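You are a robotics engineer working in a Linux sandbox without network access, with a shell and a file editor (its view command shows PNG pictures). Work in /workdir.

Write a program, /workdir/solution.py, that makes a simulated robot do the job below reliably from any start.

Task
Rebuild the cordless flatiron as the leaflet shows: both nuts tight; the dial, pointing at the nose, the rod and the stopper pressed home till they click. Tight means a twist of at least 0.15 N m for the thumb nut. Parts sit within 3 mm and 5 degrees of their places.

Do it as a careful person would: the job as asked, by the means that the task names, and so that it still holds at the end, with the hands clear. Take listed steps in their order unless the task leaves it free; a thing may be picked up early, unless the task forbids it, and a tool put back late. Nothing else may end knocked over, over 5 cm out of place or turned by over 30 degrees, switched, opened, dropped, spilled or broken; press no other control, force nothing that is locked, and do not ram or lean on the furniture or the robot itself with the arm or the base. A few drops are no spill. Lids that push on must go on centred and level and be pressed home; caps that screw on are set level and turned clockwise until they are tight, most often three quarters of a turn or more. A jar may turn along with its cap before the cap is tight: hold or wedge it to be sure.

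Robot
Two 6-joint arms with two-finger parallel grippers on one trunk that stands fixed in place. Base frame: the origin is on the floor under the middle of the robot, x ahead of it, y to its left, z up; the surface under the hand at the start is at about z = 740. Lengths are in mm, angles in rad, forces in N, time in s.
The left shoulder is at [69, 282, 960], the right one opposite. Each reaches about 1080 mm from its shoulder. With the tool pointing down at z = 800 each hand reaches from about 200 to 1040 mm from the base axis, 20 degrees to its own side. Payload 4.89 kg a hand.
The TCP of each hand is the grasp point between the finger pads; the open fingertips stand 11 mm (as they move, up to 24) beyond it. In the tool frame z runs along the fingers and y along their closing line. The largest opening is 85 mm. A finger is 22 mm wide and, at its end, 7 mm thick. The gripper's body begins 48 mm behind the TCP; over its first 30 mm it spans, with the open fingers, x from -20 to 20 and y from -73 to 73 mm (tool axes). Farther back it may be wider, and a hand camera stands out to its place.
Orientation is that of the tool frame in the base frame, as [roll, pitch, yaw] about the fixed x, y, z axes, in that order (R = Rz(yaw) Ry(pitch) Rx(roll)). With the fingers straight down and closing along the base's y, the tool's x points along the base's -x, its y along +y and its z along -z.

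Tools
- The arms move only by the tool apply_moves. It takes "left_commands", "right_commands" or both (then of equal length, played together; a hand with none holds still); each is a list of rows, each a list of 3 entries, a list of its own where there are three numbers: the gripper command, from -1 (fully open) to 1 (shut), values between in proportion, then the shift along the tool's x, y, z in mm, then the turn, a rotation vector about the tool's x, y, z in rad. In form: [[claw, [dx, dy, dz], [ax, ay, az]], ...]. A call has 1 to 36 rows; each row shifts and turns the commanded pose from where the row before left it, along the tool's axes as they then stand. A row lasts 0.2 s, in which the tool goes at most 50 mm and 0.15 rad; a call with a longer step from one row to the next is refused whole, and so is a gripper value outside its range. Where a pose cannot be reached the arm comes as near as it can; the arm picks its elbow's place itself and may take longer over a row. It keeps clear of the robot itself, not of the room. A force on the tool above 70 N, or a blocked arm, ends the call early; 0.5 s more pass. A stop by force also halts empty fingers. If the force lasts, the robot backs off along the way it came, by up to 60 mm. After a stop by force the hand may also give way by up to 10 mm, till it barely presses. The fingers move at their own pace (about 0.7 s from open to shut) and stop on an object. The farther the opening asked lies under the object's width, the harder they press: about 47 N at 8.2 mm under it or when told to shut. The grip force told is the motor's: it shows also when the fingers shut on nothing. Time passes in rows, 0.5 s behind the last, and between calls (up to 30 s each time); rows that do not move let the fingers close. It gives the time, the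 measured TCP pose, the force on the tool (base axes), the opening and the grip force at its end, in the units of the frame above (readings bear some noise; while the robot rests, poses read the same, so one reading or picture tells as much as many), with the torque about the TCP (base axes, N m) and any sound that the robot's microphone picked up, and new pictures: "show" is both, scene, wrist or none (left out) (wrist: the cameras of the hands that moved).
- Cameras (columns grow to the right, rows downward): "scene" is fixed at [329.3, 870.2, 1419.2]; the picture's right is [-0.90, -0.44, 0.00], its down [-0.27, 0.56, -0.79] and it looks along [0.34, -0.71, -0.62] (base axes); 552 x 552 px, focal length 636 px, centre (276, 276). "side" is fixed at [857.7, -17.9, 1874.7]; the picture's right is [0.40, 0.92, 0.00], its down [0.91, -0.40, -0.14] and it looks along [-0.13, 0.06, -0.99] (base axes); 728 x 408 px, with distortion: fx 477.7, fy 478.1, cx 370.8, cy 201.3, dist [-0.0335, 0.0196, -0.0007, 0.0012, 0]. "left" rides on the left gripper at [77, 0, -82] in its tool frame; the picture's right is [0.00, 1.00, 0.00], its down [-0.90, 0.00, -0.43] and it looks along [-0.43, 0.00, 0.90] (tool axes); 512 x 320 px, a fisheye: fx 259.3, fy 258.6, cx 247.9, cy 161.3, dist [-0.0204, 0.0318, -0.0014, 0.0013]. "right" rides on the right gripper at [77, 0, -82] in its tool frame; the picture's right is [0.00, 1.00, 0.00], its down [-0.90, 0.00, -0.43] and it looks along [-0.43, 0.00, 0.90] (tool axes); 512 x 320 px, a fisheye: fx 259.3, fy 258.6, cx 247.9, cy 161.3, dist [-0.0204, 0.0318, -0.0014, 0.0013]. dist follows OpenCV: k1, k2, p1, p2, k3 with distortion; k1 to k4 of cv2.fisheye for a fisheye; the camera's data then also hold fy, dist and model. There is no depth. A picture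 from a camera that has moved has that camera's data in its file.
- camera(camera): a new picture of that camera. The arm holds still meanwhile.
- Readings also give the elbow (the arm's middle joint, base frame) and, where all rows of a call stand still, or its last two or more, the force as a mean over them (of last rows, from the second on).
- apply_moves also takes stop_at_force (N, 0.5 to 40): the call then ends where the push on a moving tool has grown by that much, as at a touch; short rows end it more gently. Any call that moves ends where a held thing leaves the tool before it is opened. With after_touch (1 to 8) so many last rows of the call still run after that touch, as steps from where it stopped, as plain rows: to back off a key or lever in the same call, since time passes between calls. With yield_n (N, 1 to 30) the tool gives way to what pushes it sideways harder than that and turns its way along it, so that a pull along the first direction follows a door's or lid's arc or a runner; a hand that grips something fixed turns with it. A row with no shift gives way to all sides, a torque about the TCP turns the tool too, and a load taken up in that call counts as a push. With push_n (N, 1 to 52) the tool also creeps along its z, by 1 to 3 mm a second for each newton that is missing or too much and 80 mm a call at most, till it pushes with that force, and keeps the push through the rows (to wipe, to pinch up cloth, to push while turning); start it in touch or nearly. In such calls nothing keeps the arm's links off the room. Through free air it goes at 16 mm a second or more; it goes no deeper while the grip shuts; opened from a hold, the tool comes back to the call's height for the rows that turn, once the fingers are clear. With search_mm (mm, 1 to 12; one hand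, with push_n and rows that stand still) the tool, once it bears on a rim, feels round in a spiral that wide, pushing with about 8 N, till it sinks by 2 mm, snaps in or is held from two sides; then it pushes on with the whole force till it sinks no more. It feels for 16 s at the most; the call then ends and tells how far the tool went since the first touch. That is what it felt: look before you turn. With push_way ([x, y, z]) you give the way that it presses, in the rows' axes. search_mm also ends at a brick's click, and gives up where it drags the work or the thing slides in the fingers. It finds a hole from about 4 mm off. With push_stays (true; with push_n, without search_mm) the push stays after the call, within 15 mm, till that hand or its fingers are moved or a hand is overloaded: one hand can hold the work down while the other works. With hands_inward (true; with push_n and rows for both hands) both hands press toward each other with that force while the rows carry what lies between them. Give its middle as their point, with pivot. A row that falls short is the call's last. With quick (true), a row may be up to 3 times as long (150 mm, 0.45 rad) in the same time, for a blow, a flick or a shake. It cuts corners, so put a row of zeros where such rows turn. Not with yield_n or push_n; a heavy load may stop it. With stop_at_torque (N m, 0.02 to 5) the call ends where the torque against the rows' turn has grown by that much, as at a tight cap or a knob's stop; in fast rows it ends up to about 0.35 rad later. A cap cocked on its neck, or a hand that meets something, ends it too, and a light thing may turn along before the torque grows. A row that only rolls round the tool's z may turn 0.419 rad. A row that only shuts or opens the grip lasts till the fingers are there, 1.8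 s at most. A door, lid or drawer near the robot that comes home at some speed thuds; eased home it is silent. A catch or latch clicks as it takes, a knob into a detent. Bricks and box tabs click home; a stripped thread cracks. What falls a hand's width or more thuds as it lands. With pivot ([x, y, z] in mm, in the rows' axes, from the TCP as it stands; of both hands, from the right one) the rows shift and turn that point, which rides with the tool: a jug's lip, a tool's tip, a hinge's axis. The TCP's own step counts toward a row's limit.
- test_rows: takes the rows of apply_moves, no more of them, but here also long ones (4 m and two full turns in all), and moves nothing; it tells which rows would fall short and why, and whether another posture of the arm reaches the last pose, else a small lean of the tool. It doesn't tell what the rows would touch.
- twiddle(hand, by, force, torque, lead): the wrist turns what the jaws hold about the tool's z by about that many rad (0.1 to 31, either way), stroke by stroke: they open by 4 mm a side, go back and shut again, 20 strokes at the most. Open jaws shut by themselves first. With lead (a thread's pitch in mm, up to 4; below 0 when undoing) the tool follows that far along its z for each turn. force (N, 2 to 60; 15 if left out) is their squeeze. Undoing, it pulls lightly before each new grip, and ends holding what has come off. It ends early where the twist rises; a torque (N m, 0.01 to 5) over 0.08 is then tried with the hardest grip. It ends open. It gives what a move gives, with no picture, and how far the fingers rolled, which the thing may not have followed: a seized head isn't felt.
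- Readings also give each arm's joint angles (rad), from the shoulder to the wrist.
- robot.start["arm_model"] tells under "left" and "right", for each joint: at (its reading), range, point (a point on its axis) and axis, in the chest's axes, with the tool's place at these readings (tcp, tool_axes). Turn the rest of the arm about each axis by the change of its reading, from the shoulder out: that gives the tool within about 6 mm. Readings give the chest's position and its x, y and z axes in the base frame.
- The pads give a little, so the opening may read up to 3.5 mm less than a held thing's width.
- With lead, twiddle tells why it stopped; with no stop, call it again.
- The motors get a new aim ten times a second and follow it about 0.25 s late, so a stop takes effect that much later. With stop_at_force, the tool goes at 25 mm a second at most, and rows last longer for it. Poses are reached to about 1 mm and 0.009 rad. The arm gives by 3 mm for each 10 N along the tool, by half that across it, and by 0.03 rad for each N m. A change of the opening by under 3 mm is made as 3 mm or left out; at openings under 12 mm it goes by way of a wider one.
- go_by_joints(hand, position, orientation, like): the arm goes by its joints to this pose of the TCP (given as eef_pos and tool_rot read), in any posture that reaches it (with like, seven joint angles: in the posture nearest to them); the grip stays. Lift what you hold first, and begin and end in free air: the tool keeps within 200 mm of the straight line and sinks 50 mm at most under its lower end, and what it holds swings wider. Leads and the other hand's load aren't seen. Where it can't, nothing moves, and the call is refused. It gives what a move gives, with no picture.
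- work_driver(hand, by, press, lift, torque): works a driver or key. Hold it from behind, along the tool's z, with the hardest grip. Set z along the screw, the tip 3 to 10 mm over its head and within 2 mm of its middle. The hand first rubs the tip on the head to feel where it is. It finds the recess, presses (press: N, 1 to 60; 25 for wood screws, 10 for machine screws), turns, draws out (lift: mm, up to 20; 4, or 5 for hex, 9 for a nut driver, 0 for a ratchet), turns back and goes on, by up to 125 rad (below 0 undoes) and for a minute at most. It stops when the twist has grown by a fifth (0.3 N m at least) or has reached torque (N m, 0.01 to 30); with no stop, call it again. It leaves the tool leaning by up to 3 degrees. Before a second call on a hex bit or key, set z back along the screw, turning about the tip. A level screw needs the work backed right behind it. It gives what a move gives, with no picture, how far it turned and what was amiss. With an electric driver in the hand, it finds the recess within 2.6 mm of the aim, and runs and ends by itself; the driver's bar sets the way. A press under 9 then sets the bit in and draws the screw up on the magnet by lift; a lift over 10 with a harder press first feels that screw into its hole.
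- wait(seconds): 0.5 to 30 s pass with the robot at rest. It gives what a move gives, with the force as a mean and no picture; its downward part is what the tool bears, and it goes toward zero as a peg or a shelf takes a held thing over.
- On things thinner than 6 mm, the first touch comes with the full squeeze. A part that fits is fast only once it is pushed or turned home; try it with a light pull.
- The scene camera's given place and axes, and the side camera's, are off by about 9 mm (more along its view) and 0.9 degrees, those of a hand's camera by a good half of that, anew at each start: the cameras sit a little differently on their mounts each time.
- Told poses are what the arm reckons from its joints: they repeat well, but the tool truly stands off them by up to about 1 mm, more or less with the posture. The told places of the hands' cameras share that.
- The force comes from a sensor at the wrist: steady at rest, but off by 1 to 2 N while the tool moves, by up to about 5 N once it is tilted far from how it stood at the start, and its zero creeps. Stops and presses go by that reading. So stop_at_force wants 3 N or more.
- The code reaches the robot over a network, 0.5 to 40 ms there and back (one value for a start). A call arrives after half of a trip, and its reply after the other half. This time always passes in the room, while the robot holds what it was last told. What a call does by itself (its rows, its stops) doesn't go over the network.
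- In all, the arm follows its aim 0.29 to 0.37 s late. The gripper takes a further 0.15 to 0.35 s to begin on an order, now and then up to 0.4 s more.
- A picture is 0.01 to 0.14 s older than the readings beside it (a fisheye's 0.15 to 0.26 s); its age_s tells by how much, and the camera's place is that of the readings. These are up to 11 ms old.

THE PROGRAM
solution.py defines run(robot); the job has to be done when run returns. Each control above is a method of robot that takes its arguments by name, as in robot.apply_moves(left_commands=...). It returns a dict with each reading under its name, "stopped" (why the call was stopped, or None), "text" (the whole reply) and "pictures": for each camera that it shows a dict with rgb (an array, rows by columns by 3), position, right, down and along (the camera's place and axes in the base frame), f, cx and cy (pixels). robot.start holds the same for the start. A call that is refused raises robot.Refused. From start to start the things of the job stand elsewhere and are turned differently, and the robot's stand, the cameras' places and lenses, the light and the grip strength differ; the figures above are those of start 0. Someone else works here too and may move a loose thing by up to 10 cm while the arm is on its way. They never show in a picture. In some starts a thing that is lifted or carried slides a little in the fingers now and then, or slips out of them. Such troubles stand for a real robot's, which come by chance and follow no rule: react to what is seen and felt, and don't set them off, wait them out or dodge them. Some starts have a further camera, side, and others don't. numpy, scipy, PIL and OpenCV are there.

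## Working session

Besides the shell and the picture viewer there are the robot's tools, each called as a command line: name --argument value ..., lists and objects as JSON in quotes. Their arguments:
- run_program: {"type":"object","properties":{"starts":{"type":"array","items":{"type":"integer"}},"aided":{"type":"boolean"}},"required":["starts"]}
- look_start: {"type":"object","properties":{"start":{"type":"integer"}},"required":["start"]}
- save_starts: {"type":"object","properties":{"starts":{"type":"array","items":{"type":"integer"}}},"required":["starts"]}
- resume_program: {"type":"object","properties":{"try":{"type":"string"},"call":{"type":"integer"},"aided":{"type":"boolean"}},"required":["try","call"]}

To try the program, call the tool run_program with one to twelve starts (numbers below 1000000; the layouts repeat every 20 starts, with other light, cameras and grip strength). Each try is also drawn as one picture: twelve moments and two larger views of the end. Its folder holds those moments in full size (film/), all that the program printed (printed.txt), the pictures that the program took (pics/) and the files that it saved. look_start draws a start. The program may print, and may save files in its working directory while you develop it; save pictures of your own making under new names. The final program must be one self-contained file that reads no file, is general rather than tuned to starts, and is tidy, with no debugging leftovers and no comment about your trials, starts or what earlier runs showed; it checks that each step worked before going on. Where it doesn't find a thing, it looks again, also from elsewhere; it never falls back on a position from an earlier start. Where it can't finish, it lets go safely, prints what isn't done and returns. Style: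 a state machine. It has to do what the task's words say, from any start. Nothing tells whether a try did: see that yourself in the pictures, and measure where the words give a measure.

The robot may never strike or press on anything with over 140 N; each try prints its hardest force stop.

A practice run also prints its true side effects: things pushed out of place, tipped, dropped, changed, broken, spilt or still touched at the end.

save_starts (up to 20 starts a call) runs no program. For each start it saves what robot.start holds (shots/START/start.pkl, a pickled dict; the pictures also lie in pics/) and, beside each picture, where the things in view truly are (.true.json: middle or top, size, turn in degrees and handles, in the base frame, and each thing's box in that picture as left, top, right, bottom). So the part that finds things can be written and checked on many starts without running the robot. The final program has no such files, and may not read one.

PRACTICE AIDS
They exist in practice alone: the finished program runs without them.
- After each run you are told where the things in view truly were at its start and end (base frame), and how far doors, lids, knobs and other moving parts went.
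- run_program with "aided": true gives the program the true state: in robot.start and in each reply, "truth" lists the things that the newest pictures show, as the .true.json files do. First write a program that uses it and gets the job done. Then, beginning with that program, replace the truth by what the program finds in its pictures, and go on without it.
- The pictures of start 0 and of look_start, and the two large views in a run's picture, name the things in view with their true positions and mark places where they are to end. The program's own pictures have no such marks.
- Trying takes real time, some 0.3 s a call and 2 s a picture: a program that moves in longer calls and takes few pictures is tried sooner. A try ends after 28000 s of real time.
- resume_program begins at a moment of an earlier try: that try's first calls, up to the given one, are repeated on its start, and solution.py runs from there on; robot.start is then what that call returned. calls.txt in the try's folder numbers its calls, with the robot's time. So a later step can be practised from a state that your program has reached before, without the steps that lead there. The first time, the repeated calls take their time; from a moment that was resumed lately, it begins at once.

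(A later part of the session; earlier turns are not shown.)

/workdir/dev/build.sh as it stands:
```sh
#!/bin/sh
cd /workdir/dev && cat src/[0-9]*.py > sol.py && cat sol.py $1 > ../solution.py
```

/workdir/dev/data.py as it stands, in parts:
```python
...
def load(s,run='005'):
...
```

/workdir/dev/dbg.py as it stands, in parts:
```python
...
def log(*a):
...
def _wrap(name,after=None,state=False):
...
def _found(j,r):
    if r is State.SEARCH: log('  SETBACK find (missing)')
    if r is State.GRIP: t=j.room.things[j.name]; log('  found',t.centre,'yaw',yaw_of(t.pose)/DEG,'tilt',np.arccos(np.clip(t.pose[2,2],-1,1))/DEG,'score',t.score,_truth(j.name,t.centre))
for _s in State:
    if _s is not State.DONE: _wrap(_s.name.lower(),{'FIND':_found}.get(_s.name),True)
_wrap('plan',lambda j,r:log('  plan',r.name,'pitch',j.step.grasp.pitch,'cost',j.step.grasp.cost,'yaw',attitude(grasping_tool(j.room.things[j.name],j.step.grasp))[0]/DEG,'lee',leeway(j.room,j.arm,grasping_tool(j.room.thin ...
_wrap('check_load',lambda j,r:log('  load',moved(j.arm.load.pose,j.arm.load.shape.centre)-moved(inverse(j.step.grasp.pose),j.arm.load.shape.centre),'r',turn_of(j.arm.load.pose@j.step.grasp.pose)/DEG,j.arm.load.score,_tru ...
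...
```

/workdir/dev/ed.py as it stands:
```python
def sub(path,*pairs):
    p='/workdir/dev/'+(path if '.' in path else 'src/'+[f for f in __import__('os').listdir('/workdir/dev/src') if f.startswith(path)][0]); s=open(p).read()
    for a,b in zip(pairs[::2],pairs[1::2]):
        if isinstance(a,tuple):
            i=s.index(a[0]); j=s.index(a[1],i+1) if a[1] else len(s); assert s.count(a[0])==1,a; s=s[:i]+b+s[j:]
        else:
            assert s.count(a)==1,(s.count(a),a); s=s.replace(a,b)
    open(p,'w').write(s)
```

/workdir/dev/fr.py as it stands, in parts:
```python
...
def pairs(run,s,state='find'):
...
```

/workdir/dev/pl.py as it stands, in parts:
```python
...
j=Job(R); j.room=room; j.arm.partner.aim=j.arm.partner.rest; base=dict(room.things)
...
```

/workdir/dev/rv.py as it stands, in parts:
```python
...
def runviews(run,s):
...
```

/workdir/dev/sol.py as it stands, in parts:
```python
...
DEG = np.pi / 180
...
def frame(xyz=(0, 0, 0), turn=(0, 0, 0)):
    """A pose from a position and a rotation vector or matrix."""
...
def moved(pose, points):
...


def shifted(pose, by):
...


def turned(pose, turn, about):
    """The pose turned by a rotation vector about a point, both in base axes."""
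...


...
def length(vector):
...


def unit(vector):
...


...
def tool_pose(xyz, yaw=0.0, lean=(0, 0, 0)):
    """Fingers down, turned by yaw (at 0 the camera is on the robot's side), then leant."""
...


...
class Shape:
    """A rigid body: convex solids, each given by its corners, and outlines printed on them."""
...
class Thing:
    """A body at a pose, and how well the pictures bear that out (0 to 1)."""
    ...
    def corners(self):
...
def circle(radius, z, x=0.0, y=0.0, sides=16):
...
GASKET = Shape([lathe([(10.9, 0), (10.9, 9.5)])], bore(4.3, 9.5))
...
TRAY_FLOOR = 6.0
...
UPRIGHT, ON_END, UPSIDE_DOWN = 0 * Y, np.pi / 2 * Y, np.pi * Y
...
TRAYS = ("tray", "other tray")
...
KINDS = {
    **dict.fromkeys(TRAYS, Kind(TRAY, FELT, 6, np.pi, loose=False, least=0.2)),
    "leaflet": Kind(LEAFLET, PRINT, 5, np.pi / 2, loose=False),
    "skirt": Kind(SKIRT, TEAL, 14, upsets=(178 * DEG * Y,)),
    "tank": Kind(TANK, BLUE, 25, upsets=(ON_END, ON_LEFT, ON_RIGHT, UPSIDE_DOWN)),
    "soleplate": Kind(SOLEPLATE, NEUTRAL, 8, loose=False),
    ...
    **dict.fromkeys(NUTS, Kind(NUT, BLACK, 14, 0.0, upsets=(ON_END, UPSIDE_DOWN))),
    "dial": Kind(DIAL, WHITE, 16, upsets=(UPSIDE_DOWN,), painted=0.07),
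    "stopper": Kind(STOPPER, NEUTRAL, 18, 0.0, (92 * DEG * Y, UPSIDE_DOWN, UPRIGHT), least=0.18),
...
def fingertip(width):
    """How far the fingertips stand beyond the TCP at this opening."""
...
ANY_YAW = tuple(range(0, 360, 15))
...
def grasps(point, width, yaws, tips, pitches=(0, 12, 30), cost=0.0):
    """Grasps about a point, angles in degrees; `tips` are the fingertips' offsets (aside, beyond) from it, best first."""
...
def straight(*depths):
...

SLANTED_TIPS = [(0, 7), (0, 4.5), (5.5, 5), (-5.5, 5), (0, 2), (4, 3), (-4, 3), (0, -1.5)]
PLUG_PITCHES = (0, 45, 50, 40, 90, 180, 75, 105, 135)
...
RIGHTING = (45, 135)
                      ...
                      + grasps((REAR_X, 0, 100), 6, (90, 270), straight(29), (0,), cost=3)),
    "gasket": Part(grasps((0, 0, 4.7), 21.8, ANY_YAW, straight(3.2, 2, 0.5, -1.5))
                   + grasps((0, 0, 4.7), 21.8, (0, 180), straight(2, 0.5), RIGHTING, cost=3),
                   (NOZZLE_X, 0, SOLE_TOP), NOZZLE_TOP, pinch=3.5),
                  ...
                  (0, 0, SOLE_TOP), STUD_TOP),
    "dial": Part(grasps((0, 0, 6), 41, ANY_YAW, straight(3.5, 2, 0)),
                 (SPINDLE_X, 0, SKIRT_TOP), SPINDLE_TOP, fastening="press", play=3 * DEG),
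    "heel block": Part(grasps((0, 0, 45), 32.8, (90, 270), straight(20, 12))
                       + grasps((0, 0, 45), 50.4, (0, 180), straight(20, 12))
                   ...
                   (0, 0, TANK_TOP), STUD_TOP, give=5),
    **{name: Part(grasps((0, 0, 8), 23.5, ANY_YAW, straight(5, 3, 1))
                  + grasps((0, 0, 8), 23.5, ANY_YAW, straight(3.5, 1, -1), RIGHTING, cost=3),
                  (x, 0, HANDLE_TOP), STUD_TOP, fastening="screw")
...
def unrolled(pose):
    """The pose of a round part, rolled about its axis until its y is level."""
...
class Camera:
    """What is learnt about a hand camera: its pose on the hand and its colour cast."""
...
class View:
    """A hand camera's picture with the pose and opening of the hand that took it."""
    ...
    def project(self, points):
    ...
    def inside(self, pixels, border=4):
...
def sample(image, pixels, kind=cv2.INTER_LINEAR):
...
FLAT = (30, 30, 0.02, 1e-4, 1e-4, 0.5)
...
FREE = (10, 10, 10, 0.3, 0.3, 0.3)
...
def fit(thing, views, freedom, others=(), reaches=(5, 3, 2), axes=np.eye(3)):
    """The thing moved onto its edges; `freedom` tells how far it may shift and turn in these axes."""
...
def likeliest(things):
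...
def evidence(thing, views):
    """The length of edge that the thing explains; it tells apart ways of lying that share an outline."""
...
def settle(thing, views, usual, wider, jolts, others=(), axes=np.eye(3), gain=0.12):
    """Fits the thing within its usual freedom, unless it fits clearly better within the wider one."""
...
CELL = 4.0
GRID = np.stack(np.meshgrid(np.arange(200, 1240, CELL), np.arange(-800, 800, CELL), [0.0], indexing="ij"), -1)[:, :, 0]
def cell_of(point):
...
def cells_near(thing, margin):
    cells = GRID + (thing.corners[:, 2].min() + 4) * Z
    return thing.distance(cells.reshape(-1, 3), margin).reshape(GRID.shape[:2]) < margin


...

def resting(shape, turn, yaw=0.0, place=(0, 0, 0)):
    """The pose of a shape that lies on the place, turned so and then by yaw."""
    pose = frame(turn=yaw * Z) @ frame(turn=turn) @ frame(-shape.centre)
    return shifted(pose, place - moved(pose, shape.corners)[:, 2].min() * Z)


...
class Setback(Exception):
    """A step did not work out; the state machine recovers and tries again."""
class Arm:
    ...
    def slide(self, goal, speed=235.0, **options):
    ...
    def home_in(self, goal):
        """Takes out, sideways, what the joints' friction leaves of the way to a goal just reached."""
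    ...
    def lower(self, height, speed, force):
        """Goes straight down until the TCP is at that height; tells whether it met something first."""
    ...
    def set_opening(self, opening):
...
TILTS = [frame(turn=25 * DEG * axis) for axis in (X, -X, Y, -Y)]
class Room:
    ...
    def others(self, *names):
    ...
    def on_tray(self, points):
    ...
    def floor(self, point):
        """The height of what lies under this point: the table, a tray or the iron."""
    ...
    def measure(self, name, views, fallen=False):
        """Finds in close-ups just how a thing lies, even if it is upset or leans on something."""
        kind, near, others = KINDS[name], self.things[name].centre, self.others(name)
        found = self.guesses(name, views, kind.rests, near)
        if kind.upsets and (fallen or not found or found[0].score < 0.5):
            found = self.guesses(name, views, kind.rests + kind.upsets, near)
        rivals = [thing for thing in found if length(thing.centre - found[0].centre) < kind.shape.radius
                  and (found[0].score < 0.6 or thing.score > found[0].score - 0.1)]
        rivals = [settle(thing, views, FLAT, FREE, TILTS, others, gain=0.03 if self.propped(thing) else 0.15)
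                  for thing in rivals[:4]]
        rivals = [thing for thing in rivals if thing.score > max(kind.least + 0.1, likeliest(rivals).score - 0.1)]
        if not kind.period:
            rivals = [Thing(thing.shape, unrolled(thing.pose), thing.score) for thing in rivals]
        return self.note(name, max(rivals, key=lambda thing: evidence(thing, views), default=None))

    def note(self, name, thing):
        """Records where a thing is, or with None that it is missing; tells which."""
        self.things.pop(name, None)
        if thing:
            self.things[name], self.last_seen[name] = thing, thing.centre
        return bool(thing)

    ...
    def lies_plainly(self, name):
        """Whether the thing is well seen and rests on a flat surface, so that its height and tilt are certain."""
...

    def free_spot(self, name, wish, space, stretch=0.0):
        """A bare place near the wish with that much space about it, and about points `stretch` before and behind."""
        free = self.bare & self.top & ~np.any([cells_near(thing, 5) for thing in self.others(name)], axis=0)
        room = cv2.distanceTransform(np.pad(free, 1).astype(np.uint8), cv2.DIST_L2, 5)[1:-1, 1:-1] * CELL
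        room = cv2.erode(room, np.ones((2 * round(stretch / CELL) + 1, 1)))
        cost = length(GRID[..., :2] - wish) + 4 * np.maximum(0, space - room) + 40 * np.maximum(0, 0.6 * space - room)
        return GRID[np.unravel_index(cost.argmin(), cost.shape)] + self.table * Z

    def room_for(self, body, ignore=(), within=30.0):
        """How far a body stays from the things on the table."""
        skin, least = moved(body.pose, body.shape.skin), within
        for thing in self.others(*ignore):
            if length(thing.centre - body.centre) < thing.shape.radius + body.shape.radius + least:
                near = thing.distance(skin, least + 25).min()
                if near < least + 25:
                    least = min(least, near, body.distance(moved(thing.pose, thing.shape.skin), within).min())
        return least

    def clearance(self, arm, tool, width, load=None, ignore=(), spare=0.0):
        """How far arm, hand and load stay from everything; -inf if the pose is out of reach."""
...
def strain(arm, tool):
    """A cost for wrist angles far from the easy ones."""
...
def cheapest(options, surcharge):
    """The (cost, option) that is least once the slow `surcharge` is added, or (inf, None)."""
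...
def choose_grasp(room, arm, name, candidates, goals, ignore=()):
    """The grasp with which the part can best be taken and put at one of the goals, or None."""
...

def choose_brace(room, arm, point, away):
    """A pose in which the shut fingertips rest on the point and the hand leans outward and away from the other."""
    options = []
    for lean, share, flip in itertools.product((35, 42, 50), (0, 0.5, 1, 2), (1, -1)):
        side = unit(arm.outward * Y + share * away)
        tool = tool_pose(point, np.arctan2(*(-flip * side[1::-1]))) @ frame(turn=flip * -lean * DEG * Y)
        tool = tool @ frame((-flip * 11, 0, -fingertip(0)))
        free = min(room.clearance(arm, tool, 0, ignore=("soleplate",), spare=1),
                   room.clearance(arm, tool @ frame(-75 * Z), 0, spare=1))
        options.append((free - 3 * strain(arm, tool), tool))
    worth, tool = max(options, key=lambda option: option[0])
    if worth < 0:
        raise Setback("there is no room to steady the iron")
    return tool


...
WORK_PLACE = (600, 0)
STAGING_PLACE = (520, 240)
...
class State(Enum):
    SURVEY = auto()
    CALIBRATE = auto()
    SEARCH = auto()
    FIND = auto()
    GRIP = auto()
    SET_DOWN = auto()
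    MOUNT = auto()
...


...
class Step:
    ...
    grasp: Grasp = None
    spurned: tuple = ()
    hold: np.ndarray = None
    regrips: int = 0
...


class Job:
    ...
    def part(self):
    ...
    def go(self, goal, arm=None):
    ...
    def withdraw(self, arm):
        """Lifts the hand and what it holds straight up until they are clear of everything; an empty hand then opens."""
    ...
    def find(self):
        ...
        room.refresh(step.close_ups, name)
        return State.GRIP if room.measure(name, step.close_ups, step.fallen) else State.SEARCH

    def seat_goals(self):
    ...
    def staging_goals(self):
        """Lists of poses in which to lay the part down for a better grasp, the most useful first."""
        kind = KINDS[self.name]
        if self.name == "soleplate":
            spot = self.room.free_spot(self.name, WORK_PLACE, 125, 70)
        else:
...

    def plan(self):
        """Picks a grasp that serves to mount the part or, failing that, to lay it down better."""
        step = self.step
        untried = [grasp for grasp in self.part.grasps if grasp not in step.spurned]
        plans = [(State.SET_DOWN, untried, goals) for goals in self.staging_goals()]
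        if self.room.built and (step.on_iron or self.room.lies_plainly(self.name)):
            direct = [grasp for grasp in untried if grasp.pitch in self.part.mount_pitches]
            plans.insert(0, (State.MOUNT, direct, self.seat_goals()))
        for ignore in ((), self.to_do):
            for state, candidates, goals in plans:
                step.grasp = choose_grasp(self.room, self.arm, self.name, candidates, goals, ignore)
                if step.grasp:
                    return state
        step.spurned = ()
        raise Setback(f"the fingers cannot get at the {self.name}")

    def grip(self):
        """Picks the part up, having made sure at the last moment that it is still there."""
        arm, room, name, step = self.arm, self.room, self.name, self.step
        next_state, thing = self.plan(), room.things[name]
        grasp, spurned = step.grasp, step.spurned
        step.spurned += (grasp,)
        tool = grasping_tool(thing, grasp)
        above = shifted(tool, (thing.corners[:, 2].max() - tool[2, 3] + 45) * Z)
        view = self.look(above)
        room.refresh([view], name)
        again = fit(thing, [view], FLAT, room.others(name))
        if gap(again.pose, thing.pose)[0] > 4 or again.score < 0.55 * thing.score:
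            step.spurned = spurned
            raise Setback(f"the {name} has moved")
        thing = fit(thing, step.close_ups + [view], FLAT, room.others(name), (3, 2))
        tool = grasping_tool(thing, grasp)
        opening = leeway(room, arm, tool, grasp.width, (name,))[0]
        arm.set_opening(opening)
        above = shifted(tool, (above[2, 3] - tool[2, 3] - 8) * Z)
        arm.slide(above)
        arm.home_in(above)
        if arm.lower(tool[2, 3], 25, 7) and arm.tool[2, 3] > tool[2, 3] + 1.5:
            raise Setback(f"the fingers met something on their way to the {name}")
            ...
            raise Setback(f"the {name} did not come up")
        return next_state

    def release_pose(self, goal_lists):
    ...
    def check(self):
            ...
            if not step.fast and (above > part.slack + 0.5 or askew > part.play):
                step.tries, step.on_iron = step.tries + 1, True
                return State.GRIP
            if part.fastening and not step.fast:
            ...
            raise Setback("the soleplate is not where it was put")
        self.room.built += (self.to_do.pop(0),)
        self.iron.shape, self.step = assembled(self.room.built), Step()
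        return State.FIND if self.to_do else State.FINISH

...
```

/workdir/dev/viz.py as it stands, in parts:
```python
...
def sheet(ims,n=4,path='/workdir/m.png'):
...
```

```bash
cd /workdir/dev; sed -n 1,238p src/10_geometry.py
```

```text
"""Rebuilds the cordless flatiron in the order of the leaflet.

The hand cameras find every part by fitting a model of its edges to their
pictures.  A state machine then takes each part through finding, gripping,
mounting and checking, and goes back a step whenever a check fails.

Lengths are in mm, angles in rad, poses are 4 x 4 matrices in the base frame.
"""
import itertools
from contextlib import contextmanager, suppress
from dataclasses import dataclass
from enum import Enum, auto
from functools import cached_property, lru_cache

import cv2
import numpy as np
from scipy.spatial import ConvexHull
from scipy.spatial.transform import Rotation

# --------------------------------------------------------------------------
# Geometry
# --------------------------------------------------------------------------

DEG = np.pi / 180
X, Y, Z = np.eye(3)
FINGERS_DOWN = np.diag([-1.0, 1.0, -1.0])


def frame(xyz=(0, 0, 0), turn=(0, 0, 0)):
    """A pose from a position and a rotation vector or matrix."""
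    turn = np.asarray(turn, float)
    pose = np.eye(4)
    pose[:3, :3] = turn if turn.ndim == 2 else cv2.Rodrigues(turn)[0]
    pose[:3, 3] = xyz
    return pose


def inverse(pose):
    return frame(-pose[:3, 3] @ pose[:3, :3], pose[:3, :3].T)


def moved(pose, points):
    return np.asarray(points, float) @ pose[:3, :3].T + pose[:3, 3]


def shifted(pose, by):
    return frame(by) @ pose


def turned(pose, turn, about):
    """The pose turned by a rotation vector about a point, both in base axes."""
    return frame(about, turn) @ frame(-np.asarray(about, float)) @ pose


def turn_of(pose):
    return Rotation.from_matrix(pose[:3, :3]).as_rotvec()


def yaw_of(pose):
    return np.arctan2(pose[1, 0], pose[0, 0])


def length(vector):
    return np.linalg.norm(vector, axis=-1)


def unit(vector):
    vector = np.asarray(vector, float)
    return vector / (length(vector)[..., None] + 1e-12)


def wrapped(angle, period=2 * np.pi):
    return (angle + period / 2) % period - period / 2


def swing(start, end):
    """The rotation vector that takes one direction to another by the shortest way."""
    axis = np.cross(start, end)
    return unit(axis) * np.arctan2(length(axis), np.dot(start, end))


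def gap(first, second):
    """Distance and angle between two poses."""
    return length(first[:3, 3] - second[:3, 3]), length(turn_of(inverse(first) @ second))


def tool_pose(xyz, yaw=0.0, lean=(0, 0, 0)):
    """Fingers down, turned by yaw (at 0 the camera is on the robot's side), then leant."""
    return frame(xyz, lean) @ frame(turn=yaw * Z) @ frame(turn=FINGERS_DOWN)


def attitude(tool):
    """The yaw and the lean that `tool_pose` takes."""
    lean = swing(-Z, tool[:3, 2])
    return yaw_of(frame(turn=-lean) @ tool @ frame(turn=FINGERS_DOWN)), lean


class Shape:
    """A rigid body: convex solids, each given by its corners, and outlines printed on them."""

    def __init__(self, solids, marks=(), spacing=2.0):
        self.solids = [np.asarray(solid, float) for solid in solids]
        self.marks = [np.asarray(mark, float) for mark in marks]
        self.spacing = spacing
        self.hulls = [ConvexHull(solid) for solid in self.solids]
        planes = [np.unique(hull.equations.round(4), axis=0) for hull in self.hulls]
        self.planes = np.concatenate(planes).astype(np.float32)
        self.first_plane = np.cumsum([0] + [len(p) for p in planes[:-1]])
        self.corners = np.concatenate(self.solids)
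        self.low, self.high = self.corners.min(0), self.corners.max(0)
        self.centre = (self.low + self.high) / 2
        self.radius = length(self.corners - self.centre).max()

    def _segments(self):
        """Ends, the normals on both sides and whether it is a mark, for every edge."""
        for hull in self.hulls:
            for face, neighbours in enumerate(hull.neighbors):
                for skipped, other in enumerate(neighbours):
                    left, right = hull.equations[[face, other], :3]
                    if other > face and left @ right < 0.9999:
                        start, end = hull.points[np.delete(hull.simplices[face], skipped)]
                        yield start, end, left, right, False
        for mark in self.marks:
            normal = unit(np.cross(mark[1] - mark[0], mark[2] - mark[1]))
            for start, end in zip(mark, np.roll(mark, -1, axis=0)):
                yield start, end, normal, normal, True

    @cached_property
    def edges(self):
        """Short pieces of edge: middles, extents, both normals, and which are marks."""
        pieces = []
        for start, end, left, right, is_mark in self._segments():
            count = max(1, round(length(end - start) / self.spacing))
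            step = (end - start) / count
            pieces += [(start + (i + 0.5) * step, step, left, right, is_mark) for i in range(count)]
        return [np.array(column) for column in zip(*pieces)]

    @cached_property
    def skin(self):
        """Sparse points on the body, to test for clearance."""
        points = np.concatenate([self.corners, self.edges[0]])
        cells = np.round(points / max(3.0, self.spacing))
        return points[np.unique(cells, axis=0, return_index=True)[1]]

    @cached_property
    def clouds(self):
        """Points on each solid, close enough to outline it through a fisheye."""
        on_solid = np.maximum.reduceat(self._heights(self.skin), self.first_plane) < 0.01
        return [np.concatenate([solid, self.skin[on]]) for solid, on in zip(self.solids, on_solid)]

    def _heights(self, points):
        return self.planes[:, :3] @ np.asarray(points, np.float32).T + self.planes[:, 3:]

    def distance(self, points):
        """A lower bound of each point's distance from the body; below zero inside it."""
        return np.maximum.reduceat(self._heights(points), self.first_plane).min(0)

    def hides(self, points, eye, margin):
        """Which points the body, grown by the margin, hides from the eye."""
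        near, far = self._heights(points) - margin, self._heights([eye]) - margin
        crossing = near / (near - far + 1e-9)
        enters = np.where(near > 0, np.where(far > 0, 2.0, crossing), 0.0)
        leaves = np.where((far > 0) & (near <= 0), crossing, 1.0)
        return (np.maximum.reduceat(enters, self.first_plane)
                < np.minimum.reduceat(leaves, self.first_plane)).any(0)


@dataclass(eq=False)
class Thing:
    """A body at a pose, and how well the pictures bear that out (0 to 1)."""
    shape: Shape
    pose: np.ndarray
    score: float = 0.0

    @property
    def centre(self):
        return moved(self.pose, self.shape.centre)

    @property
    def corners(self):
        return moved(self.pose, self.shape.corners)

    def distance(self, points, within=60.0):
        """Each point's distance from the thing, capped at `within`."""
        local = moved(inverse(self.pose), points)
        outside = length(np.maximum(0, np.maximum(self.shape.low - local, local - self.shape.high)))
        near = outside < within
        result = np.full(len(local), float(within))
        if near.any():
            inner = self.shape.distance(local[near])
            result[near] = np.minimum(within, np.where(outside[near] > 0, np.maximum(inner, outside[near]), inner))
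        return result

    def hides(self, points, eye, margin):
        back = inverse(self.pose)
        points, eye = moved(back, points), moved(back, eye)
        near = length(np.cross(unit(points - eye), self.shape.centre - eye)) < self.shape.radius + margin
        hidden = np.zeros(len(points), bool)
        if near.any():
            hidden[near] = self.shape.hides(points[near], eye, margin)
        return hidden


def box(xs, ys, zs):
    return np.array(list(itertools.product(xs, ys, zs)), float)


def circle(radius, z, x=0.0, y=0.0, sides=16):
    angles = np.arange(sides) * 2 * np.pi / sides
    radius *= 2 / (1 + np.cos(np.pi / sides))
    return np.stack([x + radius * np.cos(angles), y + radius * np.sin(angles), np.full(sides, z)], 1)


def bore(radius, top, x=0.0):
    """Both mouths of a hole that runs from the underside to that height."""
    return [circle(radius, top, x), circle(radius, 0, x)[::-1]]


def lathe(profile, x=0.0, y=0.0, sides=24):
    """An upright round solid from (radius, z) pairs."""
    return np.concatenate([circle(radius, z, x, y, sides) for radius, z in profile])


def mirrored(*layers):
    """A solid that is symmetric in y, from layers (z, [(x, half width), ...])."""
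    return np.array([(x, side * y, z) for z, outline in layers for x, y in outline for side in (1, -1)])


def rounded(start, end, half_width, radius):
    """Half the outline of a rectangle with round corners."""
    arc = [(radius * (1 - np.cos(a)), half_width - radius * (1 - np.sin(a))) for a in np.linspace(0, np.pi / 2, 4)]
    return [(start + dx, y) for dx, y in arc] + [(end - dx, y) for dx, y in arc]


def rectangle(xs, ys, z):
    return box(xs, ys, [z])[[0, 2, 3, 1]]
```

```bash
cd /workdir/dev; export OMP_NUM_THREADS=1 OPENBLAS_NUM_THREADS=1; cp -r src src_010; cat > g1.py <<'E'
from rv import *
# collect gasket crops: views where the gasket lies flat or is held
D=[]
for f in sorted(glob.glob('/workdir/runs/0*/views.pkl')):
    run,s=f.split('/')[3].split('_start')
    if int(run)<8: continue
    try: V=runviews(run,s)
    except Exception as e: print(f,e); continue
    for n,v in V.items():
        if v.p['name']!='gasket' or v.p['state'] not in('find','grip','mount'): continue
        t=[t for t in v.p['truth'] or [] if 'gasket' in t['name']]
        if not t or t[0]['tilt'] not in (0,1,179,180): continue
        c=np.array(t[0]['centre'],float)
        if not v.inside(v.project(c)) : continue
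        p=dict(v.p); p.pop('things'); D.append((int(run),int(s),n,v.p['state'],t[0]['tilt']>90,c,p))
pickle.dump(D,open('gask.pkl','wb')); print(len(D))
E
python g1.py; cat > g2.py <<'E'
from rv import *
D=pickle.load(open('gask.pkl','rb'))
PLAIN=Shape(GASKET.solids)
def mouth(v,t):
    t=fit(t,[v],FLAT,(),(4,3,2))
    radii=np.arange(3.2,7.6,.2)
    pts=np.array([circle(r,9.5,sides=24) for r in radii])
    I=sample(v.rgb[...,:2].astype(np.float32).sum(2),v.project(moved(t.pose,pts)),cv2.INTER_CUBIC)
    top=I[-5:].mean(0); 
    dev=np.abs(1-I/top).mean(1)
    return radii[0]+.2*((dev[:-5]/dev[0]).sum()-.5),dev
last=None
for run,s,n,st,flip,c,p in D:
    cam=Camera(); cam.mount,cam.cast=p['mount'],p['cast']; v=View(p,cam,p['tool'],p['width'])
    r,dev=mouth(v,Thing(GASKET,frame(c-4.9*Z)))
    if last!=(run,s,flip): print(f'\n{run} {s} {"FLIP" if flip else "    "}',end=' '); last=(run,s,flip)
    print(f'{st[0]}{r:.2f}',end=' ')
E
python g2.py
```

```text
173

8 10      f4.23 f4.31 g4.29 m4.30 m4.33 m4.34 
8 16      f4.25 f4.28 g4.25 m4.41 m4.40 m4.95 
8 2      f4.20 f4.26 g4.28 f4.58 f4.49 f4.28 f4.25 g4.28 m4.38 m4.36 m4.33 
9 100      f4.37 f4.23 g4.28 m4.47 m4.54 m4.64 
9 103      f4.37 f4.37 g4.30 m4.58 m4.57 m4.73 
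9 104      f4.22 f4.20 g4.19 m4.38 m4.40 m4.44 
9 105      f4.26 f4.29 g4.22 m4.35 m4.41 m4.31 
9 106      f4.27 f4.28 g4.32 m4.41 m4.40 m4.34 
9 107      f4.29 f4.29 g4.21 m4.43 m4.51 m4.42 
9 108      f4.32 f4.25 g4.34 m4.69 m4.62 m4.80 
9 109      f4.24 f4.22 g4.28 m4.36 m4.46 m4.90 
9 112      f4.25 f4.31 g4.31 m4.49 m4.48 m4.69 
9 113      f4.30 f4.22 g4.27 m4.35 m4.45 m4.59 
10 101 FLIP f4.62 f4.71 g4.61 m4.94 m4.96 f4.72 f4.68 g4.69 m4.90 m5.08 
10 104      f4.24 f4.19 g4.21 m4.36 m4.34 m4.37 
10 109      f4.29 f4.22 g4.28 f4.28 f4.30 g4.26 m4.43 m4.44 m4.48 
10 111      f4.21 f4.23 g4.27 m4.35 m4.36 m4.37 
10 202      f4.22 f4.22 g4.30 m4.36 m4.38 m4.32 
10 210      f4.33 f4.36 g4.34 m4.51 m4.54 m4.49 
10 214      f4.27 f4.31 g4.30 m4.50 m4.49 m4.49 
10 215      f4.33 f4.37 g4.33 m4.52 m4.47 f4.32 f4.38 g4.33 m4.53 m4.48 m4.51 
10 216      f4.29 f4.22 g4.29 m4.38 m4.37 m4.35 
10 217      f4.36 f4.31 g4.32 m4.42 m4.41 m4.41 
10 218      f4.32 f4.23 g4.31 m4.48 
10 218 FLIP m5.20 m5.15 m5.12 f4.82 f4.82 g4.65 m4.81 m4.84 
10 219      f4.36 f4.29 g4.31 m4.35 m4.40 m4.40 
```

```bash
cd /workdir/dev; export OMP_NUM_THREADS=1 OPENBLAS_NUM_THREADS=1; grep -h SETBACK ../runs/00[89]*/log.txt ../runs/010*/log.txt | sed 's/the \(gasket\|skirt\|dial\|heel block\|tank\|handle\|front nut\|rear nut\|stopper\|rod\)/X/; s/ in row.*//' | sort | uniq -c | sort -rn | cut -c1-120
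python - <<'E'
from ed import sub
sub('35',
'''    cells = GRID + (thing.corners[:, 2].min() + 4) * Z
''','''    """The cells within the margin of a thing; of a tray, only the rim and the blocks count."""
    cells = GRID + (thing.corners[:, 2].min() + TRAY_FLOOR + 3.5) * Z
''',
'''def resting(shape''','''def shows_chamfer(gasket, view):
    """Whether the mouth of the gasket's hole looks widened by the chamfer that its underside has."""
    pose, radii = fit(gasket, [view], FLAT).pose, np.arange(3.2, 7.5, 0.2)
    rings = view.project(moved(pose, [circle(radius, GASKET.high[2], sides=24) for radius in radii]))
    light = sample(view.rgb[..., :2].sum(2, dtype=np.float32), rings, cv2.INTER_CUBIC) + 1
    shade = np.abs(1 - light[:-5] / light[-5:].mean(0)).mean(1)
    return 0.2 * shade.sum() > 1.4 * shade[0]


def resting(shape''')
sub('20','upsets=(UPSIDE_DOWN,), painted=0.07','upsets=(ON_END, UPSIDE_DOWN), painted=0.07')
sub('25',
', (4, 3), (-4, 3), (0, -1.5)]',', (4, 3), (-4, 3)]',
'straight(3.2, 2, 0.5, -1.5))','[(0, 3.2), (4, 3.2), (-4, 3.2), (0, 2)])',
'''grasps((0, 0, 4.7), 21.8, (0, 180), straight(2, 0.5), RIGHTING, cost=3)''','''grasps((0, 0, 4.7), 21.8, ANY_YAW, [(0, 2), (7, 1), (-7, 1)], RIGHTING, cost=3)''',
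'''ANY_YAW, straight(3.5, 2, 0)),
''','''ANY_YAW, straight(3.5, 2, 0))
                 + grasps((0, 0, 6), 41, ANY_YAW, [(0, 4), (7, 2), (-7, 2)], RIGHTING, cost=3),
''',
'''straight(5, 3, 1))
                  + grasps((0, 0, 8), 23.5, ANY_YAW, straight(3.5, 1, -1), RIGHTING, cost=3),''','''[(0, 5), (0, 3), (4, 5), (-4, 5), (0, 1)])
                  + grasps((0, 0, 8), 23.5, ANY_YAW, [(0, 3.5), (5, 3), (-5, 3)], RIGHTING, cost=3),''')
sub('50',
('''        rivals = [settle(thing, views, FLAT, FREE''','''    def note('''),
'''        rivals = [self.leaning(thing, views, others) or thing for thing in rivals[:4]]
        rivals = [thing for thing in rivals if thing.score > max(kind.least + 0.1, likeliest(rivals).score - 0.1)]
        best = max(rivals, key=lambda thing: evidence(thing, views), default=None)
        if best:
            self.bare[cells_near(best, 12)] = best in found
            if name == "gasket" and self.reversed_gasket(best, views):
                best.pose = turned(best.pose, np.pi * best.pose[:3, 1], best.centre)
            if not kind.period:
                best.pose = unrolled(best.pose)
        return self.note(name, best)

    def leaning(self, thing, views, others):
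        """The thing as it leans on something, if the views clearly show that it does."""
        propped = self.propped(thing)
        free = settle(thing, views, FLAT, FREE, TILTS, others, gain=0.03 if propped else 0.15)
        if np.abs(free.corners - thing.corners)[:, 2].max() > (1 if propped else 5):
            return free
        thing.score = max(thing.score, free.score)
        return None

    def reversed_gasket(self, gasket, views):
        """Whether the gasket's sides are the other way round; on edge they are taken to be as it was laid down."""
        if gasket.pose[2, 2] > 0.99:
            return all(shows_chamfer(gasket, view) for view in views)
        return gasket.pose[:2, 2] @ self.things["gasket"].pose[:2, 2] < -0.7

''',
('''    def free_spot(''','''    def room_for('''),
'''    def openness(self, name):
        """How far each cell is from the table's edge and from everything but the named thing."""
        taken = [cells_near(thing, 3) for thing in self.others(name)]
        free = self.bare & self.top & ~np.any(taken, axis=0)
        return cv2.distanceTransform(np.pad(free, 1).astype(np.uint8), cv2.DIST_L2, 5)[1:-1, 1:-1] * CELL

    def free_spot(self, name, wish):
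        """A bare place near the wish with room for the part, lying along x, and for the hand."""
        half = (KINDS[name].shape.high - KINDS[name].shape.low) / 2
        stretch = max(0, round((half[0] - half[1]) / CELL))
        margin = cv2.erode(self.openness(name), np.ones((2 * stretch + 1, 1))) - half[1:].max()
        cost = length(GRID[..., :2] - wish) + 4 * np.maximum(0, 70 - margin) + 40 * np.maximum(0, 35 - margin)
        spot = GRID[np.unravel_index(cost.argmin(), cost.shape)]
        return spot + self.floor(spot) * Z

''')
sub('60',
'''def choose_brace(''','''def choose_nudge(room, arm, name, ignore=()):
    """The poses between which the shut fingertips can best push the part into the open, or None."""
    thing, openness, ignore = room.things[name], room.openness(name), (name, *ignore)
    foot, top = thing.corners[:, 2].min(), thing.corners[:, 2].max()
    options = []
    for yaw, height, aside, flip in itertools.product(ANY_YAW, (2.5, 6.5, 12.5), (0, 5, -5), (0, 180)):
        ahead, left = frame(turn=yaw * DEG * Z)[:3, :2].T
        behind = ((thing.centre - thing.corners) @ ahead).max() + 15
        tip = (thing.centre - behind * ahead + aside * left) * (1, 1, 0) + (foot + height) * Z
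        start = tool_pose(tip + fingertip(0) * Z, (yaw + flip) * DEG)
        for way in (20, 35, 50) if foot + height < top - 2.5 else ():
            gain = min(openness[cell_of(thing.centre + way * ahead)], thing.shape.radius + 25)
            cost = strain(arm, start) + 0.1 * way + 0.5 * height + abs(aside) - gain
            options.append((cost, (start, shifted(start, (way + 4) * ahead))))

    def part_room(shift):
        return room.room_for(Thing(thing.shape, shifted(thing.pose, shift + 2 * Z)), ignore)

    def surcharge(option):
        start, end = option
        shifts = np.linspace(0, (end - start)[:3, 3], 7)
        clear = (all(room.clearance(arm, shifted(start, shift), 0, ignore=ignore) > 1 for shift in [*shifts, 25 * Z])
                 and all(part_room(shift) > min(part_room(0 * Z), 0) - 1 for shift in shifts))
        return 0 if clear else np.inf

    return cheapest(options, surcharge)[1]


def choose_brace(''')
sub('70',
'''    GRIP = auto()
''','''    PLAN = auto()
    NUDGE = auto()
    GRIP = auto()
''',
'''    spurned: tuple = ()
''','''    purpose: State = None
    push: tuple = None
    spurned: tuple = ()
''',
'return State.GRIP if room.measure','return State.PLAN if room.measure',
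('''        if self.name == "soleplate":
            spot''','''        tiers = '''),
'''        wish = STAGING_PLACE * np.array([1, self.arm.outward]) if self.room.built else WORK_PLACE
        spot = self.room.free_spot(self.name, wish)
''',
('''    def plan(self):''','''        grasp, spurned = step.grasp'''),
'''    def plan(self):
        """Picks a grasp that serves to mount the part or to lay it down better; failing that, a way to push it free."""
        room, step = self.room, self.step
        untried = [grasp for grasp in self.part.grasps if grasp not in step.spurned]
        plans = [(State.SET_DOWN, untried, goals) for goals in self.staging_goals()]
        if room.built and (step.on_iron or room.lies_plainly(self.name)):
            direct = [grasp for grasp in untried if grasp.pitch in self.part.mount_pitches]
            plans.insert(0, (State.MOUNT, direct, self.seat_goals()))
        for ignore in ((), self.to_do):
            for step.purpose, candidates, goals in plans if ignore or len(step.spurned) < 2 else ():
                step.grasp = choose_grasp(room, self.arm, self.name, candidates, goals, ignore)
                if step.grasp:
                    return State.GRIP
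            step.push = None if step.on_iron else choose_nudge(room, self.arm, self.name, ignore)
            if step.push:
                return State.NUDGE
        step.spurned = ()
        raise Setback(f"the fingers cannot get at the {self.name}")

    def nudge(self):
        """Pushes the part gently away from whatever keeps the fingers from it."""
        arm, step, thing = self.arm, self.step, self.room.things[self.name]
        start, end = step.push
        step.tries, step.spurned = step.tries + 1, ()
        arm.set_opening(0)
        self.go(shifted(start, 25 * Z))
        arm.home_in(start)
        if not arm.lower(start[2, 3], 20, 5):
            arm.slide(end, 12, stop_at_force=6)
            thing.pose = shifted(thing.pose, (arm.aim - start)[:3, 3])
            arm.slide(shifted(arm.aim, 4 * unit((start - end)[:3, 3])))
        self.withdraw(arm)
        return State.FIND

    def grip(self):
        """Picks the part up, having made sure at the last moment that it is still there."""
        arm, room, name, step = self.arm, self.room, self.name, self.step
''',
'''        grasp, spurned = step.grasp, step.spurned
''','''        thing, grasp, spurned = room.things[name], step.grasp, step.spurned
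''',
'''        return next_state
''','''        return step.purpose
''',
'''step.tries + 1, True
                return State.GRIP''','''step.tries + 1, True
                return State.PLAN''',
'''        self.room.built += (self.to_do.pop(0),)
''','''        else:
            room.bare |= room.on_tray(GRID)
        self.room.built += (self.to_do.pop(0),)
''')
E
cat pl.py; cat sm.py; cat viz.py | head -20
```

```text
     37   SETBACK find X is not where it was
     24   SETBACK screw no clear way for the left arm
     21   SETBACK grip the fingers cannot get at X
     13   SETBACK press the right arm stopped on its way: stopped
     12   SETBACK find the soleplate is not where it was
     10   SETBACK mount X has slid in the fingers
     10   SETBACK find (missing)
      9   SETBACK find X is nowhere to be seen
      7   SETBACK survey no clear way for the right arm
      5   SETBACK mount the right arm stopped on its way: stopped
      4   SETBACK grip the fingers did not close on X
      4   SETBACK grip X has moved
      4   SETBACK grip X did not come up
      3   SETBACK mount the left arm stopped on its way: stopped
      3   SETBACK check X does not show on the iron
      2   SETBACK search X is nowhere to be seen
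      2   SETBACK grip no clear way for the right arm
      1   SETBACK mount X does not show between the fingers as it should
      1   SETBACK calibrate no clear way for the right arm
# plans for every rest of every part
from fr import *
class R: start=pickle.load(open('/workdir/shots/8/start.pkl','rb')); Refused=KeyError
for room,name,W in pairs(9,108):
    if name=='gasket': break
j=Job(R); j.room=room; j.arm.partner.aim=j.arm.partner.rest; base=dict(room.things)
for name in sys.argv[1:] or ('gasket','front nut','heel block','tank','rod'):
    k=KINDS[name]
    for rest in k.rests+k.upsets:
        out=[]
        for yaw in (0,70,140,210,280):
            room.things=dict(base); P=resting(k.shape,rest,yaw*DEG,np.array([540,-200,740.])); room.things[name]=Thing(k.shape,P if k.period else unrolled(P),.7); j.to_do=[name]; j.step=Step(); t0=time.time()
            try:
                st=j.plan(); g=j.step.grasp; j.arm.load=Thing(k.shape,inverse(g.pose)); th=room.things.pop(name)
                T=j.release_pose(j.staging_goals() if st is State.SET_DOWN else [j.seat_goals()])@j.arm.load.pose
                out.append(f"{st.name[0]} p{g.pitch} w{g.width:.0f} ->tilt{np.arccos(np.clip(T[2,2],-1,1))/DEG:.0f} h{moved(T,k.shape.corners)[:,2].min()-740:.0f} self{gripper_shape(round(g.width+8)).distance(moved(j.arm.load.pose,k.shape.skin)).min():.0f} {time.time()-t0:.0f}s")
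            except Setback as e: out.append(str(e)[:20])
            j.arm.load=None
        print(name,(rest/DEG).round(),' | '.join(out),flush=True)
# short summary of a run's logs
import sys,glob,re
for d in sorted(glob.glob(f'/workdir/runs/{int(sys.argv[1]):03d}_*'),key=lambda d:int(d.split('start')[1])):
    L=open(d+'/log.txt').read().split('\n'); st=''; out=[]; iron=None; tw=[]
    for l in L:
        if l.startswith('['): st=l; tag=re.sub(r' t=.*cpu=\d+','',l)
        elif 'SETBACK' in l: out.append(tag+': '+re.sub(r'stopped in row \d+ \(\w+ hand\): |; the commanded.*','',l.split(None,2)[2])[:110])
        elif 'search_mm' in l: out.append(tag+': search '+(re.search(r'touch: (\[.*?\])',l) or [0,''])[1])
        elif 'plan SET_DOWN' in l and 'soleplate' not in st: out.append(tag+': stage '+l.split()[3])
        elif 'thud' in l or 'crack' in l or 'Error' in l: out.append(tag+': '+l[l.find('heard'):][:20] if 'heard' in l else l)
        elif "'by'" in l: tw.append(re.search(r'rolled: (\S+)',l)[1][:4]+('T' if 'asked for' in l else '!' if 'stopped' in l else ''))
        elif l.startswith('  iron'):
            import numpy as np; p=np.array(re.search(r'\[(.*?)\]',l)[1].split(),float)
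            if iron is not None and np.abs(p-iron).max()>4: out.append(tag+f': iron moved {(p-iron).round()[:2]}')
            iron=p
    print('==',d.split('_')[1],st,'twiddle',' '.join(tw)); prev=None
    for o in out[:int(sys.argv[2]) if len(sys.argv)>2 else 9]: print('  ',o)
from sol import *
import pickle
from PIL import Image,ImageDraw
np.set_printoptions(precision=2,suppress=True,linewidth=170)
SH={'soleplate':SOLEPLATE,'steam gasket':GASKET,'iron skirt':SKIRT,'water tank':TANK,'heel block':HEEL,'iron handle':HANDLE,'thermostat dial':DIAL,'thumb nut':NUT,'anti-scale rod':ROD,'filler stopper':STOPPER,'housing tray':TRAY,'fittings tray':FITTINGS_TRAY,'leaflet':LEAFLET}
NM={id(v):k for k,v in SH.items()}
def true_thing(t):
    sh=SH[t['name']]; yaw=t['yaw']*DEG+(np.pi/2 if t['name']=='leaflet' else 0)
    T=frame(t['centre'],yaw*Z)@frame(-sh.centre)
    if t['tilt']==0: T[2,3]=t['foot_top_z'][0]
    return Thing(sh,T)
def overlay(view,things,S=500,pad=12,others=(),full=False,label='',gam=.75):
    uv=np.concatenate([view.project(t.corners) for t in things]) if not full else np.array([[0,0],[512,320.]])
    lo=np.maximum(uv.min(0)-pad,0); hi=np.minimum(uv.max(0)+pad,[512,320]); c=(lo+hi)/2; r=max((hi-lo).max()/2,10); k=S/(2*r)
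    M=np.array([[k,0,S/2-k*c[0]],[0,k,S/2-k*c[1]]]); im=cv2.warpAffine(view.rgb,M,(S,S),flags=cv2.INTER_CUBIC)
    im=(255*(im/255.)**gam).astype(np.uint8)
    for t in things:
        pts,px,n,sz,sure=outline(view,t); ok=view.shows(pts+1.5*unit(view.eye-pts),[o for o in list(others)+list(things) if o is not t])
        for p,s in zip(px[ok],sure[ok]):
            q=M@np.r_[p,1]; cv2.circle(im,(int(q[0]*16),int(q[1]*16)),14,(255,0,0) if s else (255,0,255),-1,cv2.LINE_AA,4)
```

```bash
cd /workdir/dev; export OMP_NUM_THREADS=1 OPENBLAS_NUM_THREADS=1; python - <<'E'
from ed import sub
sub('dbg.py',"if r is State.GRIP: t=","if r is State.PLAN: t=",
"_wrap('plan',lambda j,r:log('  plan',r.name,","_wrap('plan',lambda j,r:log('  plan NUDGE from',j.step.push[0][:3,3],'by',(j.step.push[1]-j.step.push[0])[:3,3]) if r is State.NUDGE else log('  plan',j.step.purpose.name,")
sub('sm.py',"        elif 'thud' in l","        elif 'plan NUDGE' in l: out.append(tag+': nudge')\n        elif 'thud' in l")
sub('pl.py',"st=j.plan(); g=","st=j.plan()\n                if st is State.NUDGE: out.append('NUDGE'); continue\n                st=j.step.purpose; g=","k.rests+k.upsets:","k.rests+k.upsets+(UPSIDE_DOWN,)*(name=='gasket'):")
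E
sh build.sh; cat fr.py; python pl.py gasket dial "front nut" stopper
```

```text
# replays the close-up finds of recorded runs: fr.py run:start ... [name]
from sv import *
import time
TN={'soleplate':'soleplate','skirt':'iron skirt','tank':'water tank','heel block':'heel block','handle':'iron handle','dial':'thermostat dial','gasket':'steam gasket','front nut':'thumb nut','rear nut':'thumb nut','rod':'anti-scale rod','stopper':'filler stopper'}
def tr(v,name,c):
    t=[t for t in v.truth if t['name']==TN[name]]
    return min(t,key=lambda t:length(t['centre']-c)) if t else None
def pairs(run,s,state='find'):
    V,ov,cams=survey(run,s); room=Room(); room.map_table(ov)
    for c in cams: cams[c].mount=[v for v in V if v.p['cam']==c][-1].p['mount']
    L=[(int(l[1:l.index(']')]),l) for l in open(glob.glob(f'/workdir/runs/{run:03d}_start{s}/log.txt')[0]) if l.startswith('[')]
    for (a,l),(b,_) in itertools.pairwise(L):
        W=[v for v in V if a<v.p['n']<=b and v.p['state']==state][-2:]
        if len(W)==2 and W[0].p['name'] in W[0].things:
            room.things=dict(W[0].things); room.built=W[0].p['built']; yield room,W[0].p['name'],W
if __name__=='__main__':
    names=[a for a in sys.argv[1:] if ':' not in a and a!='F']
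    for a in sys.argv[1:]:
        if ':' not in a: continue
        run,ss=a.split(':')
        for s in ss.split(','):
            out=[]
            for room,name,W in pairs(int(run),int(s)):
                if names and not any(n in name for n in names): continue
                c=room.things[name].centre; t=tr(W[1],name,c) or tr(W[0],name,c); before=dict(room.things); t0=time.time()
                room.refresh(W,name); ch=[(n,room.things[n].centre.round(),round(float(room.things[n].score),2)) if n in room.things else n for n in before if n not in room.things or gap(before[n].pose,room.things[n].pose)[0]>8]
                ok=room.measure(name,W,'F' in sys.argv); e=room.things.get(name); t=(tr(W[1],name,e.centre) or t) if ok else t
                bad=(not ok and t and length(t['centre']-c)<100) or (ok and (not t or length(e.centre-t['centre'])>3 or abs(np.arccos(np.clip(e.pose[2,2],-1,1))/DEG-t['tilt'])>6))
                out.append(f"{name[:4]} {e.score if ok else 0:.2f}"+(f" [n{W[1].p['n']} BAD true {t and (t['centre'],t['tilt'])} est {ok and (e.centre.round().tolist(),round(np.arccos(np.clip(e.pose[2,2],-1,1))/DEG))}]" if bad else '')+(f' chg{ch}' if ch else ''))
            print(s,'; '.join(out[:16]),flush=True)
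gasket [0. 0. 0.] M p0 w22 ->tilt0 h10 self4 1s | M p0 w22 ->tilt0 h10 self4 1s | M p0 w22 ->tilt0 h10 self4 1s | M p0 w22 ->tilt0 h10 self4 1s | M p0 w22 ->tilt0 h10 self4 1s
gasket [ 0. 90.  0.] S p-45 w22 ->tilt0 h3 self4 1s | S p-45 w22 ->tilt0 h3 self4 1s | S p45 w22 ->tilt0 h3 self4 1s | S p45 w22 ->tilt0 h3 self4 1s | S p-45 w22 ->tilt0 h3 self4 1s
gasket [  0. 180.   0.] S p-135 w22 ->tilt90 h3 self4 11s | S p-135 w22 ->tilt90 h3 self4 11s | S p-135 w22 ->tilt90 h3 self4 11s | S p-135 w22 ->tilt90 h3 self4 11s | S p-135 w22 ->tilt90 h3 self4 12s
dial [0. 0. 0.] M p0 w41 ->tilt0 h30 self4 0s | M p0 w41 ->tilt0 h30 self4 0s | M p0 w41 ->tilt0 h30 self4 1s | M p0 w41 ->tilt0 h30 self4 0s | M p0 w41 ->tilt0 h30 self4 0s
dial [ 0. 90.  0.] S p-45 w41 ->tilt0 h0 self4 0s | S p-45 w41 ->tilt0 h0 self4 0s | S p-45 w41 ->tilt0 h0 self4 0s | S p-45 w41 ->tilt0 h0 self4 0s | S p-45 w41 ->tilt0 h0 self4 0s
dial [  0. 180.   0.] S p-135 w41 ->tilt90 h0 self4 2s | S p-135 w41 ->tilt90 h0 self4 2s | S p-135 w41 ->tilt90 h0 self4 2s | S p-135 w41 ->tilt90 h0 self4 2s | S p-135 w41 ->tilt90 h0 self4 2s
front nut [0. 0. 0.] M p0 w24 ->tilt0 h101 self4 0s | M p0 w24 ->tilt0 h101 self4 0s | M p0 w24 ->tilt0 h101 self4 0s | M p0 w24 ->tilt0 h101 self4 0s | M p0 w24 ->tilt0 h101 self4 0s
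front nut [ 0. 90.  0.] S p-45 w24 ->tilt0 h3 self4 1s | S p-45 w24 ->tilt0 h3 self4 1s | S p45 w24 ->tilt0 h3 self4 1s | S p45 w24 ->tilt0 h3 self4 1s | S p-45 w24 ->tilt0 h3 self4 1s
front nut [  0. 180.   0.] S p-135 w24 ->tilt90 h3 self4 12s | S p-135 w24 ->tilt90 h3 self4 12s | S p-135 w24 ->tilt90 h3 self4 12s | S p-135 w24 ->tilt90 h3 self4 12s | S p-135 w24 ->tilt90 h3 self4 12s
stopper [ 0. 92.  0.] M p-45 w18 ->tilt0 h50 self4 0s | M p-45 w18 ->tilt0 h50 self4 0s | M p-45 w18 ->tilt0 h50 self4 0s | M p-45 w18 ->tilt0 h50 self4 0s | M p-45 w18 ->tilt0 h50 self4 0s
stopper [  0. 180.   0.] S p-135 w18 ->tilt92 h0 self4 1s | S p-135 w18 ->tilt92 h0 self4 1s | S p-135 w18 ->tilt92 h0 self4 1s | S p-135 w18 ->tilt92 h0 self4 1s | S p-135 w18 ->tilt92 h0 self4 1s
stopper [0. 0. 0.] M p0 w18 ->tilt0 h50 self4 0s | M p0 w18 ->tilt0 h50 self4 0s | M p0 w18 ->tilt0 h50 self4 0s | M p0 w18 ->tilt0 h50 self4 0s | M p0 w18 ->tilt0 h50 self4 0s
```

```bash
cd /workdir/dev; export OMP_NUM_THREADS=1 OPENBLAS_NUM_THREADS=1; cat > n1.py <<'E'
from fr import *
class R: start=pickle.load(open('/workdir/shots/8/start.pkl','rb')); Refused=KeyError
def top(room,extra,name):
    o=room.openness(name); im=np.dstack([np.clip(60*(o>0)+o*1.5,0,255)]*3).astype(np.uint8)[30:220,50:350]; im=cv2.resize(im,None,fx=1.3,fy=1.3)
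    for t,c in [(t,(0,120,255)) for n,t in room.things.items() if n not in TRAYS]+[(t,(255,0,0)) for t in extra]:
        P=((t.corners[:,:2]-GRID[30,50,:2])/CELL*1.3)[:,::-1]; cv2.polylines(im,[cv2.convexHull(P.round().astype(np.int32))],True,c,1)
    return im
ims=[]
for s in map(int,sys.argv[2].split(',')):
    for room,name,W in pairs(int(sys.argv[1]),s):
        if name=='soleplate': room.bare|=cells_near(room.things[name],45)
        if name=='skirt':
            room.bare|=room.on_tray(GRID)
            ex=[Thing(KINDS[n].shape,resting(KINDS[n].shape,KINDS[n].rests[0],0,room.free_spot(n,np.array((520,y))))) for n,y in (('skirt',240),('tank',240),('rod',-240))]
            ims.append(top(room,ex,'skirt')); break
sheet(ims,4)
E
python n1.py 10 101,104,109,111,202,210,214,215,216,217,218,219
```

```text
(no output)
```

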